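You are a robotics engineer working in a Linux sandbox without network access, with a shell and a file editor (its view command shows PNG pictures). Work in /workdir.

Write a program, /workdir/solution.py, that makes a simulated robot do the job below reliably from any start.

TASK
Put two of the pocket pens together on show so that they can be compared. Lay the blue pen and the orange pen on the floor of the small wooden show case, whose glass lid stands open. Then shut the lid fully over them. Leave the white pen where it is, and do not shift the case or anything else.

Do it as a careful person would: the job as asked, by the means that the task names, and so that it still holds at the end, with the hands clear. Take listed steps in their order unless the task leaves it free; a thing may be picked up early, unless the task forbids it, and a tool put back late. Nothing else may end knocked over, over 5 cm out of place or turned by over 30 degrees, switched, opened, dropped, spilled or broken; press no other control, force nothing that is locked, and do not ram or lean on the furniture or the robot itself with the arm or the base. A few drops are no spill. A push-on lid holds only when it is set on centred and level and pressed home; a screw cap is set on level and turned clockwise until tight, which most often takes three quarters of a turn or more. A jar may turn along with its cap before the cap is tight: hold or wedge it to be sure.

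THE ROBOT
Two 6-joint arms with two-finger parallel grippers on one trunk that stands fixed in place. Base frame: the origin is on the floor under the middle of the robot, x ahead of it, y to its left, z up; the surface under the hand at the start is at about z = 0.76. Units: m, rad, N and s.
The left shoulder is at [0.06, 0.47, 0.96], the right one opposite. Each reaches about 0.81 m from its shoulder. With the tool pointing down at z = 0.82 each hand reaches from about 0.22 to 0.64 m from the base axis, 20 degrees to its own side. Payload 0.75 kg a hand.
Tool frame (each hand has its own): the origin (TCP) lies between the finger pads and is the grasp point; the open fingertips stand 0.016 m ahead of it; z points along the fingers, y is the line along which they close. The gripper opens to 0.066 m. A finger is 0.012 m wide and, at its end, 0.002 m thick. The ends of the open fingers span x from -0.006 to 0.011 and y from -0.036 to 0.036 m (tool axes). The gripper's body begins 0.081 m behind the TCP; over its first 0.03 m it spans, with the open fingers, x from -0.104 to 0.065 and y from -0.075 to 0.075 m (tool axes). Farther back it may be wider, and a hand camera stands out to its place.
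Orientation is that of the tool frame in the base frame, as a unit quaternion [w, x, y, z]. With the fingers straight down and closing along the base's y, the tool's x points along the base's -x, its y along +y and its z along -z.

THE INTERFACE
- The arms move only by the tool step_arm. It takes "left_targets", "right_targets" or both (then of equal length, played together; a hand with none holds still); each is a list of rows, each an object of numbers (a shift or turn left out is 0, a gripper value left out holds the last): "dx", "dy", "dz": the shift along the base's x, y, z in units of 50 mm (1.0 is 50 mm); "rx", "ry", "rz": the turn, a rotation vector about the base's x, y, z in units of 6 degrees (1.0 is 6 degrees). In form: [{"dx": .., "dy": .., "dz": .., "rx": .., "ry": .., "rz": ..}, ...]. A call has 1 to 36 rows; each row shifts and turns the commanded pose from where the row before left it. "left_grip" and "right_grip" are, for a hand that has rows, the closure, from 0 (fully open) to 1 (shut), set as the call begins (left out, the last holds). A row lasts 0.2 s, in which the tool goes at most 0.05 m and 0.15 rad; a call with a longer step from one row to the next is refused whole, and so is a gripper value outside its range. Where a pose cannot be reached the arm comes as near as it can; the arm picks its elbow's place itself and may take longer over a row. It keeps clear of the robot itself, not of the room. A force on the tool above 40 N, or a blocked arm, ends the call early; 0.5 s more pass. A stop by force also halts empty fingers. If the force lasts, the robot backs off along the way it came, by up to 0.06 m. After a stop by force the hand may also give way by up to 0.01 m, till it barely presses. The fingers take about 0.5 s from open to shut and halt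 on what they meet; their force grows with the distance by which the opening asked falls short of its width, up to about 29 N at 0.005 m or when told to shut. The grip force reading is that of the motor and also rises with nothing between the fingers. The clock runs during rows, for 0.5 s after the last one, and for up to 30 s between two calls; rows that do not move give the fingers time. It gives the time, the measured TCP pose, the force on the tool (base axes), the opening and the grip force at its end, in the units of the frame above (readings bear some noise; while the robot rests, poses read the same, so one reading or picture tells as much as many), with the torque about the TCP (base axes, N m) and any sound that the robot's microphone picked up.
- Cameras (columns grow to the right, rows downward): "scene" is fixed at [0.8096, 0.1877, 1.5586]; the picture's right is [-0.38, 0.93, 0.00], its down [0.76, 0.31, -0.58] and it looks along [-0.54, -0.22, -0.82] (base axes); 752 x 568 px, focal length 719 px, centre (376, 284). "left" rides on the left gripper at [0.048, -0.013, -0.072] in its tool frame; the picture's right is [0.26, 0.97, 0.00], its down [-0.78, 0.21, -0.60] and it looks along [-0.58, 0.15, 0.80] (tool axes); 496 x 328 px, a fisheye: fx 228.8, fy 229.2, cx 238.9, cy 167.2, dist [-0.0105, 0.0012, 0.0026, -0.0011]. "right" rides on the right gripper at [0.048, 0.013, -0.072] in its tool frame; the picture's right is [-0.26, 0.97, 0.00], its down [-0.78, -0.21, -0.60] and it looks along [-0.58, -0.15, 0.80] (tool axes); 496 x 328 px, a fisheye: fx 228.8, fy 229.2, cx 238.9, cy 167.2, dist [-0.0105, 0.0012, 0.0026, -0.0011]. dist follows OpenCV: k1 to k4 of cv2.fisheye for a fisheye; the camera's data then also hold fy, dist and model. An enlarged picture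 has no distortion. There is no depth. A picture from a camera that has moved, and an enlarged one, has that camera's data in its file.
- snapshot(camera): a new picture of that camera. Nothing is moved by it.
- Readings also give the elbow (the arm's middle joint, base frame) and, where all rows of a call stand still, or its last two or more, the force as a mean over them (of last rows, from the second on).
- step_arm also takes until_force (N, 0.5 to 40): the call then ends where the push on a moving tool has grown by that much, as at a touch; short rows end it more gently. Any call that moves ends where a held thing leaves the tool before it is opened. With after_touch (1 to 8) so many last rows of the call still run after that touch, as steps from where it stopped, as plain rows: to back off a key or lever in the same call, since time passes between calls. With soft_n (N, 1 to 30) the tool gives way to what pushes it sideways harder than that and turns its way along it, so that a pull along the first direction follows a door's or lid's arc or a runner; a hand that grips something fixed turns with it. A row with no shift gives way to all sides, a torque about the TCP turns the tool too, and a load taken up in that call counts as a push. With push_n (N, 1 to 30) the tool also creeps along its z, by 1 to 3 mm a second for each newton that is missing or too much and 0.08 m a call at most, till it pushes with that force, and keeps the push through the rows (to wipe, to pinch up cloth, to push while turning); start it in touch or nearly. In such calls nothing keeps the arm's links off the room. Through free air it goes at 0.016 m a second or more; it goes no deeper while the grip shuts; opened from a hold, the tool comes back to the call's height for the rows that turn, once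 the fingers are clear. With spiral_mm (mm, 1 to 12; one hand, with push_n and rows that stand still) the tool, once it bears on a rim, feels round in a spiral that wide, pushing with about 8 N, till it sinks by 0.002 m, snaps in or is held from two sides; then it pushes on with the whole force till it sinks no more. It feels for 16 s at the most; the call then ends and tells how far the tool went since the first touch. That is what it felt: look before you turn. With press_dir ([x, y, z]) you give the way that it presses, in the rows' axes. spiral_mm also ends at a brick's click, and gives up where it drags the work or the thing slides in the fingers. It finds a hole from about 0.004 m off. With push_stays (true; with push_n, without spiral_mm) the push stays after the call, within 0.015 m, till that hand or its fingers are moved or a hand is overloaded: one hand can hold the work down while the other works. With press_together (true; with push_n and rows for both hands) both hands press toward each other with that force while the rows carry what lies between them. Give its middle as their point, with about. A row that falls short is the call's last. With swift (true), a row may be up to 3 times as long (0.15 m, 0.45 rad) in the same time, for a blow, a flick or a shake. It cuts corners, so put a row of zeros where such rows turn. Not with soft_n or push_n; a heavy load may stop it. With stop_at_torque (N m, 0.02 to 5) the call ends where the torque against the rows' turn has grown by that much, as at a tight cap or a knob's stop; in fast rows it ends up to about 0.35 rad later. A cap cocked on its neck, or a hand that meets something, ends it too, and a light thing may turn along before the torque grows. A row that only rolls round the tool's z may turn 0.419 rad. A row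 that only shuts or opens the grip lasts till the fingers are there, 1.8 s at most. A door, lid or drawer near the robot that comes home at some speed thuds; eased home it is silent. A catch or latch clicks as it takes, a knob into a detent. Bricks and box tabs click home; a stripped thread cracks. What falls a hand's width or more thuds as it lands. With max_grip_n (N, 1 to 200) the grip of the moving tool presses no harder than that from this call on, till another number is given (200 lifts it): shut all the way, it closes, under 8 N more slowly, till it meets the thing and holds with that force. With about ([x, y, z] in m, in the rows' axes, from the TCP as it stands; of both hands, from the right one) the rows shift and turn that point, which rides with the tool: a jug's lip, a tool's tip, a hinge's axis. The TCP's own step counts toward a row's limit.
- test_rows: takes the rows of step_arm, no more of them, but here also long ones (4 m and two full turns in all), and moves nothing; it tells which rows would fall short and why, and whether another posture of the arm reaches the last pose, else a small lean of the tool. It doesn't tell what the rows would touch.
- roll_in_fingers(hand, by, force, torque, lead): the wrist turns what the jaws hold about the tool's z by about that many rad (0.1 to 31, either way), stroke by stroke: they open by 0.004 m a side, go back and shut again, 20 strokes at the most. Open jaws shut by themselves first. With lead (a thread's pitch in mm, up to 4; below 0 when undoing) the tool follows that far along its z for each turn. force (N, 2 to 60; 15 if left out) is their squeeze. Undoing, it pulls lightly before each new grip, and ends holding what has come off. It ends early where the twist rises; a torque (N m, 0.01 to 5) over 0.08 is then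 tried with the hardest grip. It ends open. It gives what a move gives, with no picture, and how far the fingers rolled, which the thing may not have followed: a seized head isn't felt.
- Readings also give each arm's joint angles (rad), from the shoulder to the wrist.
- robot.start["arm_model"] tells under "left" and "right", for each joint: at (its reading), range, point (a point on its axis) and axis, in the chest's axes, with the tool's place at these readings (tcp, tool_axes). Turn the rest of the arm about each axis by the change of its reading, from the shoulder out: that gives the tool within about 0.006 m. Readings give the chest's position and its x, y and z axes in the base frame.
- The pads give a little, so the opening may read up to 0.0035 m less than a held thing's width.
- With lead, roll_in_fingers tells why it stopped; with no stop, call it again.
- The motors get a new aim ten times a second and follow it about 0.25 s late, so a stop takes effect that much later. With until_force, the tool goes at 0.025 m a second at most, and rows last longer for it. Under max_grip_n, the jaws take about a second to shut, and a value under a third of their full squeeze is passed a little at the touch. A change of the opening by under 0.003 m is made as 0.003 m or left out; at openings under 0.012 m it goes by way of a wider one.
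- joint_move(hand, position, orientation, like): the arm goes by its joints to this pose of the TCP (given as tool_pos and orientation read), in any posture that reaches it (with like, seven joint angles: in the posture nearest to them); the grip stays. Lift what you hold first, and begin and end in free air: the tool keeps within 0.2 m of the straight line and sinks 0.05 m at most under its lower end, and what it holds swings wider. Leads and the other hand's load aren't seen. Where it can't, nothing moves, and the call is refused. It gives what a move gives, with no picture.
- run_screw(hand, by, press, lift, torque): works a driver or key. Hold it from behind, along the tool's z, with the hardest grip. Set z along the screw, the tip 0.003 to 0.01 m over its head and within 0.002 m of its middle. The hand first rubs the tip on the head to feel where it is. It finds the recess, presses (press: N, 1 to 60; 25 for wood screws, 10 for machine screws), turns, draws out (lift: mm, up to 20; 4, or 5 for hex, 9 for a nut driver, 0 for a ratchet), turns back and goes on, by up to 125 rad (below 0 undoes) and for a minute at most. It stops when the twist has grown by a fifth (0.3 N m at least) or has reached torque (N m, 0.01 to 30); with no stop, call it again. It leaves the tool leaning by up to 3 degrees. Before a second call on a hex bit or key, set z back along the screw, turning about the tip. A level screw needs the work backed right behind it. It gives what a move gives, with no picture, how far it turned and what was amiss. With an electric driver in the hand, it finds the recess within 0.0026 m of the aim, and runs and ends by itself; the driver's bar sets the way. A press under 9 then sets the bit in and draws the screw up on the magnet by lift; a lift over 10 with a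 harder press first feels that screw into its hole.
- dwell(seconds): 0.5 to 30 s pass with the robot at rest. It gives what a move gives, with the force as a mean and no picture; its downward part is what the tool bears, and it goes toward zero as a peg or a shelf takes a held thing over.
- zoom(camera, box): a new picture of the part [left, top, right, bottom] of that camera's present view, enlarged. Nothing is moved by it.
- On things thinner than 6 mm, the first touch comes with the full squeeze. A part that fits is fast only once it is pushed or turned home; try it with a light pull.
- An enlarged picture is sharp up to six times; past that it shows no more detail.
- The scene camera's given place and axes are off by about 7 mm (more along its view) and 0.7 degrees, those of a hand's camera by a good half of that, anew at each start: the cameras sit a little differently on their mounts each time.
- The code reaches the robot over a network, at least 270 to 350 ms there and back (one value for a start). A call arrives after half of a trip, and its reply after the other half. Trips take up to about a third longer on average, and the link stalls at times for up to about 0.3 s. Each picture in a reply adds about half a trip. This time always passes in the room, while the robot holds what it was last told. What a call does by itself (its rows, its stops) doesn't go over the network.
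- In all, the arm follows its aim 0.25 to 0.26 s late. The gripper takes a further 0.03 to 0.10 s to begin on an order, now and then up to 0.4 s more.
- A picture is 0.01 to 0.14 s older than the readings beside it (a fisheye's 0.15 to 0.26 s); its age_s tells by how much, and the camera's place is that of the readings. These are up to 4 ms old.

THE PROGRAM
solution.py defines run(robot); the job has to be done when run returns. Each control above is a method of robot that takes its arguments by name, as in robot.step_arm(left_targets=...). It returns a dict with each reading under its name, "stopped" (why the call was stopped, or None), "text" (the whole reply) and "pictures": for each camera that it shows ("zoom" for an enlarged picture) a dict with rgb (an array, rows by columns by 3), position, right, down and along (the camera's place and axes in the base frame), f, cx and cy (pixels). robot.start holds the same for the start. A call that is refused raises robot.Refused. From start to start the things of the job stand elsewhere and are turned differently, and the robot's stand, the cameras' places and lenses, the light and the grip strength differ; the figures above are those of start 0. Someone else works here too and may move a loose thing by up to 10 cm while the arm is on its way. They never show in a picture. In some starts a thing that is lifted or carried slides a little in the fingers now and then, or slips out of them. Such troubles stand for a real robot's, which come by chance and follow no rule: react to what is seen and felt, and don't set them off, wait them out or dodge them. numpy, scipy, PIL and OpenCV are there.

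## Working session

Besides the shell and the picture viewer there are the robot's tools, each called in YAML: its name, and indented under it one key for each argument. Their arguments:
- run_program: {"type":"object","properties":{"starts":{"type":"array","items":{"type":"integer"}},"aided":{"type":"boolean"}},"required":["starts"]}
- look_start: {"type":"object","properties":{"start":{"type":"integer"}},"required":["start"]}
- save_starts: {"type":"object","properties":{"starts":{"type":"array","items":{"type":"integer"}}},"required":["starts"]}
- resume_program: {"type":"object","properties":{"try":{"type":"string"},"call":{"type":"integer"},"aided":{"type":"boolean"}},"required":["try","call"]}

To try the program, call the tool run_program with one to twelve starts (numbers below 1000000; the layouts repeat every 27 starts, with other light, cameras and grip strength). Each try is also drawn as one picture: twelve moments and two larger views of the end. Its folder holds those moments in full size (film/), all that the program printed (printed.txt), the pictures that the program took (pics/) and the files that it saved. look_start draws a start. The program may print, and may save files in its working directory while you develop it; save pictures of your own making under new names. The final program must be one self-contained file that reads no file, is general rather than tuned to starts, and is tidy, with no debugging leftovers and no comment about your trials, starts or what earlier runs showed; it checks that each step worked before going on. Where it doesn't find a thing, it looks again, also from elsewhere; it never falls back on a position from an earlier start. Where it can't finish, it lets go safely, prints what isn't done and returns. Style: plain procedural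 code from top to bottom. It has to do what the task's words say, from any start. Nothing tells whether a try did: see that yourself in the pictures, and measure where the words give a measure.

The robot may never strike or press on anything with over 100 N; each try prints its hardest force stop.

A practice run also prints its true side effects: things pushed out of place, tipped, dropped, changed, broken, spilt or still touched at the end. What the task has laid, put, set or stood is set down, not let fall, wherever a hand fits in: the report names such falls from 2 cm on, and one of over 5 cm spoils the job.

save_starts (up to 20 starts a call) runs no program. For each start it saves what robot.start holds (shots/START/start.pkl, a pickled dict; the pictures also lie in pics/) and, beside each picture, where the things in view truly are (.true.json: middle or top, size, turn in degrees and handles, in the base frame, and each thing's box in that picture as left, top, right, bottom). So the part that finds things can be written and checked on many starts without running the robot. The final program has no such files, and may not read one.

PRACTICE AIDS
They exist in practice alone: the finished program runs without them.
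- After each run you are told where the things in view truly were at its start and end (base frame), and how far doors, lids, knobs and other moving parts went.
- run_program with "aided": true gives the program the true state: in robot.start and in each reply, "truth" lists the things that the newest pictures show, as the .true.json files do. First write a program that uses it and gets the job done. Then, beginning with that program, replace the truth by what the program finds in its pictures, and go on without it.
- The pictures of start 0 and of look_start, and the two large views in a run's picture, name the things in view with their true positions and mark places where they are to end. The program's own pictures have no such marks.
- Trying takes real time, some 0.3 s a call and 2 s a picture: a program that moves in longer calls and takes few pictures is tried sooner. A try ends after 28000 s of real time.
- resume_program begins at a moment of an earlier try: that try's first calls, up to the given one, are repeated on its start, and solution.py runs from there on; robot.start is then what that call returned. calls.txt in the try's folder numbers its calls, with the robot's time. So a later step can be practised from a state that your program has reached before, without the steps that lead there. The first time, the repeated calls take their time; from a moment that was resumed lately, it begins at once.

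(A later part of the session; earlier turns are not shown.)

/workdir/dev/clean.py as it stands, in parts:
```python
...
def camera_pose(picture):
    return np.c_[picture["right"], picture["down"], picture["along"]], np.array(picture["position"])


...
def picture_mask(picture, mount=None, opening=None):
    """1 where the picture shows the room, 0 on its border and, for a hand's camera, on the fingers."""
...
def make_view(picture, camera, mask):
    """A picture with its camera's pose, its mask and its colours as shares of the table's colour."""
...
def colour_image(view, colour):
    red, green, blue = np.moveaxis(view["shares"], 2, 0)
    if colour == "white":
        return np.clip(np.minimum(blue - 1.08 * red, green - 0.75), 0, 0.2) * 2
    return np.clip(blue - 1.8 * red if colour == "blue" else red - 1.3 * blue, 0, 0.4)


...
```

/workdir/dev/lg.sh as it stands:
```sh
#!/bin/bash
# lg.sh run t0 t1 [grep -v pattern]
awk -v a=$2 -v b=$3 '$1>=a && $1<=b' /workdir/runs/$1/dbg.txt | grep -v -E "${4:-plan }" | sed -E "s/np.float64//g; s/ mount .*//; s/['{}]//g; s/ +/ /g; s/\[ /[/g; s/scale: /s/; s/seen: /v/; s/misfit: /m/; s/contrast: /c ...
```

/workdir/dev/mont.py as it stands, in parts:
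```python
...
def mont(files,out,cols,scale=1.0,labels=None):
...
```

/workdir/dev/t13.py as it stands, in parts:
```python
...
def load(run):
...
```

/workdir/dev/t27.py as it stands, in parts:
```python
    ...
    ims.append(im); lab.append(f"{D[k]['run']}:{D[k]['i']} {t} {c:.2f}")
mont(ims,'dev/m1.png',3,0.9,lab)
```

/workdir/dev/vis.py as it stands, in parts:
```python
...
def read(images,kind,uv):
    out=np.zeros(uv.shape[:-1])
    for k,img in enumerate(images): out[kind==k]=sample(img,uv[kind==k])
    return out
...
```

```bash
cd /workdir; dev/lg.sh 013_start17 55 110 "case \[" | head -50; cat dev/t10.py
```

```text
 55.5 move l 1 [415.7 77.6 782.2] [-95.8 6. -0.3] err [0.4 -0.4 2.6] [0. 0.2 0.1] F [3.5, -5.3, 9.4] op 0.0099 
 56.5 touch 2.1
 59.9 move l 1 [416.2 79.2 834.8] [-95.8 6.2 -0. ] err [1.8 -1.5 -0.6] [0. 0.1 0.1] F [-2.9, 0.3, -9.8] op 0.0209 
 63.0 move l 1 [411.5 110.1 875. ] [-95.7 10. 10. ] err [0.7 -2.1 3.1] [-0.2 0.3 -0.1] F [13.0, -17.2, -2.2] op 0.0209 
 64.5 view 6 left [go_over_case, inspect_case]
 64.5 calibrate True [4.3 22.7 4.1] [-3.1 2.3 -3.7]
 64.5 find blue [-25.7 -0.5 11.1] 83 s1.02, v1.0, m0.04, c0.14 true [-27. -1. 11. 90. 60.]
 64.5 find orange None
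 64.5 plan left orange -154.9 [-86.6 30. 20. ] 0.025
 64.5 plan right orange 14.4 [93.4 30. 0. ] 0.01
 71.3 move l 2 [320. 370. 1020.] [0. 0. 0.] err [2.6 -3.5 -2.3] [-0.2 0.9 1.4] F [11.9, -8.5, 3.4] op 0.0654 
 77.4 move r 1 [403.6 30.5 875. ] [84.3 10. -10. ] err [0.5 -3.3 -1.7] [0.6 -2.3 0.9] F [-14.5, -22.2, -2.6] op 0.0661 
 77.4 view 7 right [go_over_case, inspect_case]
 77.4 calibrate True [-2.9 12. -1.4] [2.7 3.6 -6. ]
 77.4 find blue [-25.6 1.5 11.1] 84 s0.98, v1.0, m0.02, c0.18 true [-27. -1. 11. 90. 60.]
 77.4 find orange None
 77.4 plan left orange -154.8 [-86.6 30. 20. ] 0.025
 77.4 plan right orange 12.6 [93.4 30. -10. ] 0.01
 77.4 plan right orange 12.6 [93.4 30. -10. ] 0.01
 83.8 move r 2 [537.1 -147. 838.8] [93.4 30. -10. ] err [-3.5 -0. 0.7] [-0.4 1.4 1.2] F [-19.4, -8.0, 2.7] op 0.0661 
 83.8 view 8 right [look_for_pen, pick_up]
 83.8 find orange [229.9 -233.6 5.5] 173 s1.24, v0.99, m0.12, c0.1 true [-129. -190. 5. -101. 0.]
 83.8 find white [189.9 -261.6 5.5] 174 true [-2. 240. 5. 0. 0.]
 83.8 plan right orange -0.5 [-7.3 30. 0. ] 0.025
 89.8 move r 1 [574.1 -154.5 838.6] [-7.3 30. 0. ] err [0.2 1.3 0. ] [-0.1 -1.2 -3.5] F [-16.6, -15.5, 1.5] op 0.0661 
 89.8 view 9 right [look_for_pen, pick_up]
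 89.8 find orange [271.1 -208.4 5.5] 175 s1.34, v1.0, m0.28, c0.26 true [-129. -190. 5. -101. 0.]
 89.8 find white None
 89.8 plan right orange 1.0 [-4.9 30. 20. ] 0.025
 93.5 move r 1 [611.2 -158.7 836.6] [-4.9 30. 20. ] err [1. 0.2 1.7] [-0.7 -0.4 0.2] F [7.8, 5.0, 2.9] op 0.0661 
 93.5 view 10 right [look_for_pen, pick_up]
 93.5 find orange [326.1 -213.6 5.5] 355 s1.34, v1.0, m0.24, c0.18 true [-129. -190. 5. -101. 0.]
 93.5 find white None
 93.5 plan right orange -178.9 [-4.8 30. 20. ] 0.025
 93.5 PRINT Trying again: the right hand cant get at the orange pen
 97.2 move r 1 [601.8 -163.6 884.7] [-5.5 29.6 20.2] err [3.5 2.6 4.4] [0.2 0.8 0.3] F [19.7, 10.2, -5.9] op 0.0661 
 97.2 plan left orange -930.1 [-4.8 30. -20. ] 0.025
 97.2 plan right orange -178.9 [-4.8 30. 20. ] 0.025
 104.0 move r 2 [403.6 30.5 875. ] [84.3 10. -10. ] err [-0.9 -2.1 -0.8] [0.6 -0.3 2.3] F [-16.1, -23.9, -1.8] op 0.0661 
 104.0 view 11 right [go_over_case, inspect_case]
 104.0 calibrate True [-1.1 11. -0.3] [2.3 4. -6. ]
 104.0 find blue [-25.7 1.5 11.1] 84 s0.98, v1.0, m0.01, c0.18 true [-27. -1. 11. 90. 60.]
 104.0 find orange None
 104.0 plan left orange -930.1 [-4.8 30. -20. ] 0.025
 104.0 plan right orange -173.8 [-4.8 30. 20. ] 0.025
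 104.0 plan right orange -173.8 [-4.8 30. 20. ] 0.025
 104.0 PRINT Trying again: the right hand cant get at the orange pen
 104.0 plan left orange -930.1 [-4.8 30. -20. ] 0.025
 104.0 plan right orange -173.8 [-4.8 30. 20. ] 0.025
import pickle,json,sys,time,numpy as np,cv2
exec(open('dev/clean.py').read())
np.set_printoptions(precision=1,suppress=True,linewidth=200)
for s in range(27):
    st=pickle.load(open(f'shots/{s}/start.pkl','rb'))
    T={t['name']:t for t in json.load(open(f'shots/{s}/pics/000_scene.true.json'))['things']}
    job=dict(reply=st,case=dict(origin=np.r_[T['show case']['centre'][:2],TABLE],axes=np.eye(3),lid=LID_OPEN),pens={})
    for h in SIDE: job[h]=dict(model=dict(st['arm_model'][h],chest=np.array(st['chest position'])),shift=np.zeros(3),turn=np.eye(3))
    for c in ['blue','orange','white']:
        t=T.get(c+' slider pen')
        if t: job['pens'][c]=dict(centre=np.array(t['centre']),heading=t['yaw']*DEG)
    out=f'{s} '; t0=time.time()
    for c in COLOURS:
        P={h:plan_grip(job,h,c) for h in SIDE}; h=max(P,key=lambda h:P[h][0]); v,way=P[h]; L=plan_laying(job,h,c,way[1])
        out+=f"| {h[0]} {v*1000:.0f} ({P[other(h)][0]*1000:.0f}) {np.array(way[:3])/DEG} {way[3]*1000:.0f} lay {L[0]*1000:.0f} x{L[1]*1000:.0f} r{L[2]/DEG:.0f} "
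        job['pens'][c]=dict(centre=job['case']['origin']+[L[1],0,.011],heading=np.pi/2,laid=True)
    for h in SIDE:
        v,stg=plan_lid(job,h); out+=f"| lid {v*1000:.0f} {np.r_[stg[0][1][0][4:],stg[-1][1][0][5]]/DEG}"
    print(out,f'{time.time()-t0:.1f}')
```

```bash
cd /workdir; dev/lg.sh 013_start17 0 10; grep "^17 " dev/o9.txt; ls runs/013_start17/pics | head -4; python3 - <<'E'
import sys,glob,cv2,pickle,json,numpy as np; sys.path.insert(0,'dev'); from mont import mont
exec(open('dev/clean.py').read())
f=sorted(glob.glob('runs/013_start17/pics/*scene.png')); print(f[:3])
f=f[0] if '000' not in f[0] else f[1]
pic=json.load(open(f[:-3]+'json')); pic['rgb']=cv2.imread(f)[...,::-1]
v=make_view(pic,camera_pose(pic),picture_mask(pic))
V=pickle.load(open('runs/013_start17/views.pkl','rb'))
mont([pic['rgb'],np.repeat((colour_image(v,'orange')*600).astype(np.uint8)[...,None],3,2)],'dev/m1.png',2,1,['',''])
E
```

```text
 2.7 move l 2 [320. 370. 1020.] [0. 0. 0.] err [-2.5 1.6 -1.4] [0.1 0.1 -0.7] F [10.3, -4.8, 3.6] op 0.0661 
 5.6 move r 2 [320. -370. 1020.] [0. 0. 0.] err [-1.8 -0.1 -3.1] [-0.3 0.3 0.6] F [12.5, 5.8, 5.4] op 0.0661 
 5.6 case None None
 5.6 find blue ok
 5.6 find orange ok
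17 0.9 4.8 case [-4.8  3.5] -0.2 | [-0.4  1.7] -0 c0.28 s1.00 m0.11 | [-0.3  7.6] 0 c0.27 s1.12 m0.11 | [ 104.8 -349.5] -90
000_left.json
000_left.png
000_right.json
000_right.png
['runs/013_start17/pics/000_scene.png', 'runs/013_start17/pics/004_scene.png', 'runs/013_start17/pics/008_scene.png']
```

View /workdir/dev/m1.png

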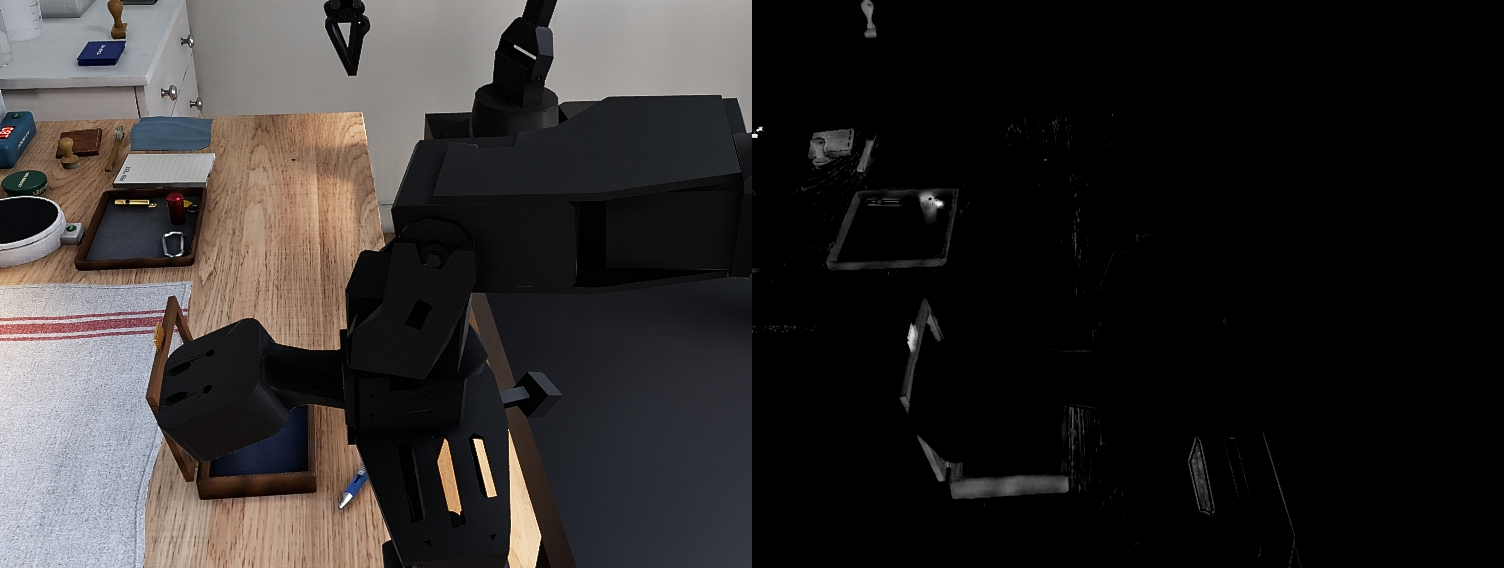

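```bash
cd /workdir; python3 - <<'E'
import pickle,numpy as np,sys
sys.path.insert(0,'dev'); from mont import mont
ims=[];lab=[]
for s in range(40):
    st=pickle.load(open(f'shots/{s}/start.pkl','rb')); p=st['pictures']['scene']
    print(s,np.round(p['position'],2).tolist(),np.round(p['along'],2).tolist(),round(p['f']),end=' | ' if s%2==0 else '\n')
    if s<28: ims.append(p['rgb']); lab.append(str(s))
mont(ims,'dev/m1.png',7,0.3,lab)
E
```

```text
0 [0.81, 0.19, 1.56] [-0.54, -0.22, -0.82] 719 | 1 [-0.26, 0.43, 1.46] [0.64, -0.49, -0.59] 780
2 [1.01, -0.57, 2.22] [-0.43, 0.34, -0.83] 780 | 3 [0.56, 0.37, 1.6] [-0.16, -0.49, -0.86] 731
4 [0.82, 0.22, 1.42] [-0.66, -0.31, -0.68] 780 | 5 [0.87, 0.19, 1.43] [-0.68, -0.29, -0.68] 722
6 [0.94, -0.53, 1.69] [-0.56, 0.44, -0.7] 780 | 7 [0.34, -0.59, 1.52] [0.04, 0.67, -0.74] 728
8 [0.73, -0.04, 1.57] [-0.59, -0.01, -0.81] 780 | 9 [0.76, -0.25, 1.47] [-0.6, 0.32, -0.73] 775
10 [0.72, 0.27, 1.56] [-0.48, -0.37, -0.8] 780 | 11 [0.89, -0.32, 1.34] [-0.71, 0.44, -0.54] 698
12 [0.86, 0.05, 1.51] [-0.64, -0.01, -0.76] 780 | 13 [0.8, -0.18, 1.54] [-0.54, 0.23, -0.81] 780
14 [-0.1, 0.4, 1.48] [0.44, -0.52, -0.73] 780 | 15 [0.78, -0.4, 1.47] [-0.57, 0.38, -0.73] 687
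16 [0.7, -0.27, 1.57] [-0.49, 0.29, -0.83] 672 | 17 [0.36, 0.62, 1.36] [-0.07, -0.81, -0.58] 780
18 [0.93, 0.1, 1.44] [-0.7, -0.17, -0.7] 706 | 19 [1.0, 0.39, 1.8] [-0.57, -0.28, -0.77] 780
20 [0.86, -0.26, 1.41] [-0.69, 0.29, -0.66] 714 | 21 [0.77, -0.38, 1.54] [-0.47, 0.41, -0.78] 621
22 [0.99, -0.02, 1.39] [-0.8, 0.02, -0.61] 780 | 23 [-0.19, -0.5, 1.38] [0.57, 0.63, -0.53] 780
24 [0.8, -0.34, 1.33] [-0.66, 0.47, -0.58] 741 | 25 [0.99, 0.35, 1.8] [-0.58, -0.32, -0.75] 780
26 [0.74, -0.47, 1.48] [-0.46, 0.5, -0.73] 655 | 27 [1.0, -0.07, 1.37] [-0.81, 0.11, -0.58] 780
28 [0.8, 0.05, 1.5] [-0.68, -0.03, -0.73] 780 | 29 [0.92, -0.46, 1.82] [-0.51, 0.35, -0.79] 780
30 [0.95, 0.13, 1.46] [-0.67, -0.18, -0.72] 734 | 31 [0.73, -0.05, 1.55] [-0.56, 0.03, -0.83] 780
32 [-0.21, -0.42, 1.39] [0.63, 0.49, -0.61] 780 | 33 [0.38, -0.64, 1.4] [-0.13, 0.75, -0.64] 688
34 [1.0, -0.48, 1.8] [-0.5, 0.37, -0.79] 780 | 35 [0.82, -0.2, 1.44] [-0.69, 0.22, -0.69] 713
36 [-0.04, 0.41, 1.55] [0.4, -0.52, -0.75] 780 | 37 [-0.22, 0.42, 1.4] [0.64, -0.53, -0.56] 775
38 [0.98, -0.02, 1.36] [-0.82, 0.09, -0.57] 780 | 39 [0.91, -0.05, 1.45] [-0.72, 0.14, -0.68] 780
```

View /workdir/dev/m1.png

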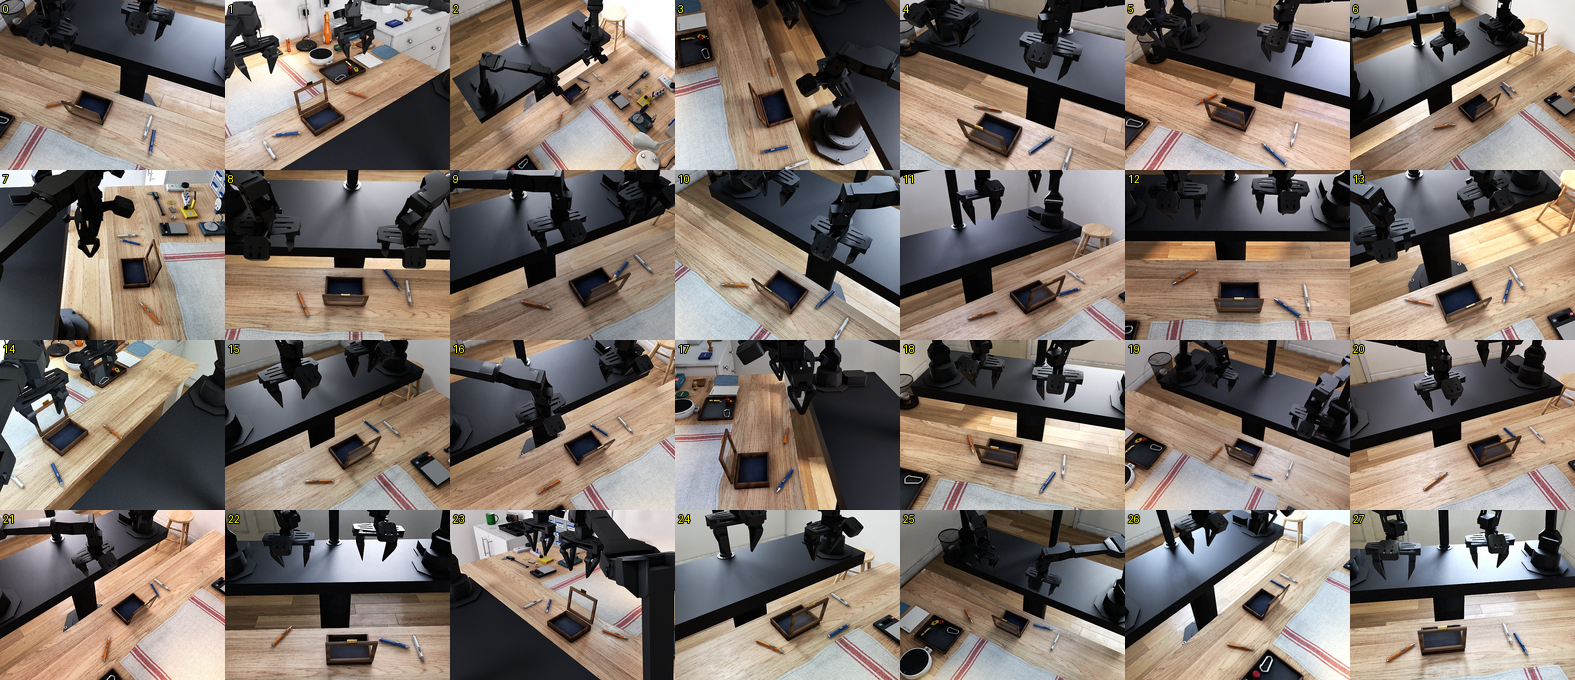

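```bash
cd /workdir; dev/lg.sh 013_start12 45 125 "case \[|move|lidplan" | head -32; dev/lg.sh 013_start12 85 112 "case \[|plan|find|view" | head -20;  echo; dev/lg.sh 013_start15 45 125 "case \[|move|lidplan" | head -24
```

```text
 46.5 grip 0.0 22.1
 46.5 PRINT Trying again: staged drop
 55.6 find blue [-51.8 49. 5.5] 101 s1.0, v1.0, m0.08, c0.07 true [-40. 36. 23. -90. 164.]
 55.6 plan left blue 13.3 [-78.7 5. 10. ] -0.005
 55.6 plan right blue 13.0 [101.3 30. -10. ] 0.01
 63.2 view 3 left [go_over_case, inspect_case]
 63.2 calibrate True [-11.5 5. 4.2] [-6.4 4. 6.6]
 63.2 find blue [-38.3 34. 11.1] 270 s0.92, v1.0, m0.06, c0.17 true [-40. 36. 23. -90. 164.]
 63.2 find orange None
 63.2 plan left blue -9.7 [-89.5 5. 20. ] 0.01
 63.2 plan right blue -16.1 [90.5 22. -20. ] 0.01
 63.2 plan left blue -9.7 [-89.5 5. 20. ] 0.01
 66.9 view 4 left [look_for_pen, pick_up]
 66.9 find blue [-28.7 18.5 11.1] 263 s0.94, v1.0, m0.06, c0.16 true [-40. 36. 23. -90. 164.]
 66.9 find white [106.1 -64.3 11.1] 114 true [-2. 240. 5. 0. 0.]
 66.9 plan left blue 1.3 [-96.9 5. 0. ] 0.01
 70.2 view 5 left [look_for_pen, pick_up]
 70.2 find blue [-39.7 36.7 11.1] 273 s0.92, v1.0, m0.08, c0.17 true [-40. 36. 23. -90. 164.]
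 70.2 find white [67.4 -99.5 11.1] 108 true [-2. 240. 5. 0. 0.]
 70.2 plan left blue 2.4 [-86.9 5. 20. ] 0.01
 73.6 view 6 left [look_for_pen, pick_up]
 73.6 find blue [-26.3 17.8 11.1] 262 s0.94, v1.0, m0.08, c0.16 true [-40. 36. 23. -90. 164.]
 73.6 find white [105. 11.4 11.1] 0 true [-2. 240. 5. 0. 0.]
 73.6 plan left blue 8.0 [-97.7 5. 0. ] 0.01
 76.9 view 7 left [look_for_pen, pick_up]
 76.9 find blue [-39.9 36.9 11.1] 274 s0.92, v1.0, m0.09, c0.17 true [-40. 36. 23. -90. 164.]
 76.9 find white [70.9 -99.2 11.1] 102 true [-2. 240. 5. 0. 0.]
 82.7 view 8 left [look_for_pen, pick_up]
 82.7 find blue [-36.6 36.3 11.1] 268 s0.96, v1.0, m0.06, c0.18 true [-40. 36. 23. -90. 164.]
 85.0 view 9 left [look_for_pen, pick_up]
 85.0 find blue [-38.7 36.5 11.1] 269 s0.94, v1.0, m0.08, c0.16 true [-40. 36. 23. -90. 164.]
 91.3 touch 19.8
 85.0 move l 1 [398.3 92.4 808.7] [-92.4 5. 0. ] err [-0.4 -0. -0.3] [0.5 0.2 -0. ] F [-14.2, 16.1, 1.3] op 0.0299 
 87.2 move l 1 [395.6 91.1 796.8] [-90.8 5. 0. ] err [1.6 0.1 5.6] [-0.5 0.1 0.3] F [0.7, 1.7, 9.9] op 0.0299 
 88.7 move l 1 [395.6 91.1 793.5] [-90.8 5. 0. ] err [2. 0. 8.8] [-0.2 0. 0.4] F [-7.0, 10.7, 18.6] op 0.0304 
 90.0 move l 1 [395.6 91.1 799.3] [-90.8 5. 0. ] err [2.2 -0.3 3.2] [-0.2 0.2 0.6] F [4.4, -1.3, 23.6] op 0.0307 
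 91.3 touch 19.8
 91.3 PRINT Trying again: the fingers came down on something beside the blue pen
 93.4 move l 1 [397.2 92.3 852.9] [-91.3 5. 0.4] err [2.8 -2.2 -0.8] [-0.3 0.1 -0. ] F [-1.9, -0.3, -9.3] op 0.0299 
 96.4 move l 1 [408.4 90.1 875. ] [-89.8 10. 10. ] err [-0.1 -1. 3.5] [-0.2 0.3 0.3] F [15.2, -15.9, -2.3] op 0.0299 
 97.9 calibrate True [-11.7 6.3 4.6] [-6.3 3.9 6.5]
 101.5 move l 1 [365.5 126.3 849.9] [-89.1 5. 20. ] err [1. -0. 0.7] [-0.2 -0. -0.1] F [10.4, -13.9, -3.2] op 0.066 
 104.8 move l 1 [417.7 113.3 852.4] [-97.2 5. 0. ] err [-2.5 2.3 -5.1] [0.7 -0.2 -0.6] F [-14.9, 15.0, -0.1] op 0.066 
 107.7 move l 1 [388.7 126.9 852.4] [-86.4 5. 0. ] err [2.3 -2.4 3. ] [-0.3 -0.3 0.4] F [14.6, -15.4, -2.9] op 0.066 

 51.8 grip 0.0 23.7
 51.8 PRINT Trying again: staged drop
 62.5 find blue [-28.4 86.9 5.5] 290 s1.02, v1.0, m0.07, c0.2 true [-15. 71. 31. -70. 0.]
 62.5 plan left blue 19.1 [-70.2 30. 0. ] 0.01
 62.5 plan right blue 9.4 [-70.2 5. 20. ] 0.025
 70.6 view 3 left [go_over_case, inspect_case]
 70.6 calibrate True [-1.5 -10.5 1.6] [-2.9 0.5 -1.7]
 70.6 find blue [-9.7 65.8 11.1] 289 s1.1, v0.72, m0.02, c0.18 true [-15. 71. 31. -70. 0.]
 70.6 find orange [63.2 -101.1 11.1] 257 s1.34, v1.0, m0.32, c0.07 true [46. -177. 5. -121. 0.]
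 70.6 plan left blue 9.6 [-70.7 30. 0. ] 0.025
 70.6 plan right blue 11.9 [109.3 15. -20. ] 0.025
 81.6 view 4 right [go_over_case, inspect_case]
 81.6 calibrate True [2.1 -8.3 -0.3] [-2.2 -1.2 5. ]
 81.6 find blue [-11.4 95.3 11.1] 288 s1.2, v1.0, m0.02, c0.23 true [-15. 71. 31. -70. 0.]
 81.6 find orange None
 81.6 plan left blue 20.7 [-71.8 22. 0. ] 0.01
 81.6 plan right blue 10.9 [108.2 5. -10. ] -0.005
 93.6 view 5 left [go_over_case, inspect_case]
 93.6 calibrate True [-1.9 -10.7 1.8] [-2.9 0.5 -1.9]
 93.6 find blue [-9.5 65.2 11.1] 289 s1.08, v0.71, m0.02, c0.16 true [-15. 71. 31. -70. 0.]
 93.6 find orange [62.7 -105.5 11.1] 257 s1.34, v0.99, m0.32, c0.07 true [46. -177. 5. -121. 0.]
 93.6 plan left blue 9.0 [-71.1 30. 0. ] 0.025
 93.6 plan right blue 11.8 [108.9 15. -20. ] 0.025
 104.7 view 6 right [go_over_case, inspect_case]
```

```bash
cd /workdir; ls; wc -l src/*.py; cat dev/build.sh; cat src/a_geometry.py
```

```text
dev
pics
runs
shots
solution.py
src
start0
  131 src/a_geometry.py
  330 src/b_vision.py
  220 src/c_arms.py
  430 src/d_task.py
   72 src/z_debug.py
 1183 total
#!/bin/bash
cd /workdir; cat src/a_geometry.py src/b_vision.py src/c_arms.py src/d_task.py > dev/clean.py
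if [ "$1" = clean ]; then cp dev/clean.py solution.py; else cat dev/clean.py src/z_debug.py > solution.py; fi
python3 -c "import ast;ast.parse(open('solution.py').read())"; wc -l solution.py
"""Lay the blue and the orange pen in the show case, then ease its lid shut.

A pose is [x, y, z, heading, lean, roll]: the tool points down with its camera looking along the
heading, leans back from the heading by lean, and is tipped to the side by roll.
The case's frame has its origin on the table under the case's middle and x toward the hinge.
A box is (centre, axes, half sizes).
"""
import cv2
import numpy as np
from scipy.ndimage import map_coordinates
from scipy.spatial.transform import Rotation

DEG = np.pi / 180
UP = np.array([0.0, 0.0, 1.0])
TABLE = 0.76
MOST_STEPS = 26

CASE_HALF = np.array([0.056, 0.0732])
FLOOR_HALF = np.array([0.0477, 0.065])
FLOOR_Z, RIM_Z = 0.0056, 0.0235
HINGE = np.array([0.057, 0.0, 0.026])
LID_OPEN, LID_LENGTH, LID_BAR, TAB_END = 100 * DEG, 0.1135, 0.011, 0.128
LID_ANGLES = np.array([0, 6, 12, 25, 50, 75, 85, 100]) * DEG

COLOURS = ("blue", "orange")
PEN_HALF = np.array([0.055, 0.006, 0.0055])
BARREL, PLAIN_PART, SLIDER, WHOLE_PEN = (-0.052, 0.040), (-0.036, -0.008), (-0.002, 0.026), (-0.054, 0.052)

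SIDE = {"left": 1, "right": -1}
JOINTS = [0, 1, 3, 4, 5, 6]
JOINT_PLAY = np.array([0.0025, 0.0215, 0.005, 0.001, 0.002, 0.001])
REACH, WRIST, SAG = 0.58, 0.2, 0.055
WIDE, PICK_OPENING, RELEASE_OPENING = 0.066, 0.030, 0.021
GRIP_OFFSET, HOVER_HEIGHT, CARRY_HEIGHT = 0.010, 0.026, 0.038
PAD_X, TIP_Z = 0.0028, 0.0165
# A finger's cross-sections: the distance from its tip, its limits in x, and its inner and outer face.
FINGER = [(0, -0.0046, 0.0046, 0, 0.004), (0.01, -0.0085, 0.007, 0.001, 0.008), (0.02, -0.0123, 0.009, 0.0023, 0.012),
          (0.04, -0.02, 0.0131, 0.0046, 0.02), (0.055, -0.027, 0.02, 0.006, 0.03), (0.07, -0.03, 0.022, 0.007, 0.04),
          (0.09, -0.03, 0.022, 0.007, 0.04)]


# ---------------------------------------------------------------- geometry

def rotation(vector):
    return cv2.Rodrigues(np.array(vector, float))[0]


def rotation_vector(matrix):
    return Rotation.from_matrix(matrix).as_rotvec()


def about_z(angle):
    return rotation([0, 0, angle])


def level(heading):
    return np.array([np.cos(heading), np.sin(heading), 0.0])


def unit(v):
    return v / np.linalg.norm(v, axis=-1, keepdims=True)


def wrap(angle, period=2 * np.pi):
    return (angle + period / 2) % period - period / 2


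def grid(*axes):
    return np.stack(np.meshgrid(*axes, indexing="ij"), -1).reshape(-1, len(axes))


def span(half, step):
    return np.linspace(-half, half, 2 * int(round(half / step)) + 1)


def tool_axes(pose):
    return about_z(pose[3]) @ rotation([pose[5], 0, 0]) @ rotation([0, -pose[4], 0]) * [-1, 1, -1]


def raised(pose, height):
    return pose + [0, 0, height, 0, 0, 0]


def box(low, high, origin=np.zeros(3), axes=np.eye(3)):
    low, high = np.array(low), np.array(high)
    return origin + axes @ (low + high) / 2, axes, (high - low) / 2


def box_distance(points, centre, axes, half):
    beyond = np.abs((points - centre) @ axes) - half
    return np.linalg.norm(np.maximum(beyond, 0), axis=-1) + np.minimum(beyond.max(-1), 0)


def lid_axes(angle):
    """Along the lid from its hinge, along the hinge, and out of the lid's top."""
    c, s = np.cos(angle), np.sin(angle)
    return np.array([[-c, 0, s], [0, -1, 0], [s, 0, c]]).T


def lid_bars(angle):
    a, b, y, w = 0.0018, LID_LENGTH, CASE_HALF[1], LID_BAR
    bars = [(a, a + w, -y, y), (b - w, b, -y, y), (a, b, -y, w - y), (a, b, y - w, y)]
    return [box([a0, y0, 0.0014], [a1, y1, 0.008], HINGE, lid_axes(angle)) for a0, a1, y0, y1 in bars]


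def case_walls():
    (x, y), (X, Y) = FLOOR_HALF, CASE_HALF
    walls = [(-X, -x, -Y, Y), (x, X, -Y, Y), (-X, X, -Y, -y), (-X, X, y, Y)]
    return [box([x0, y0, FLOOR_Z], [x1, y1, RIM_Z]) for x0, x1, y0, y1 in walls]


def in_base_frame(case, boxes):
    return [(case["origin"] + case["axes"] @ centre, case["axes"] @ axes, half) for centre, axes, half in boxes]


def finger_sections(opening, side):
    """Points on cross-sections of one finger, from its tip back, in the tool frame."""
    return np.array([grid(PAD_X + np.linspace(x0, x1, 5), side * (opening / 2 + np.linspace(y0, y1, 3)), [TIP_Z - back])
                     for back, x0, x1, y0, y1 in FINGER])


def hand_points(opening):
    """Points on the fingers, their rail, both camera housings and the wrist, in the tool frame."""
    parts = [finger_sections(opening, side).reshape(-1, 3) for side in (-1, 1)]
    parts.append(grid(span(0.027, 0.018), span(0.075, 0.015), [-0.077, -0.106]))
    parts.append(grid(np.linspace(-0.104, -0.04, 5), span(0.022, 0.015), [-0.088, -0.115, -0.14]))
    parts.append(grid([0.04, 0.064], span(0.025, 0.015), [-0.072, -0.1]))
    parts.append(grid(span(0.035, 0.035), span(0.035, 0.035), [-0.13, -0.16, -0.19, -0.22]))
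    return np.vstack(parts)
```

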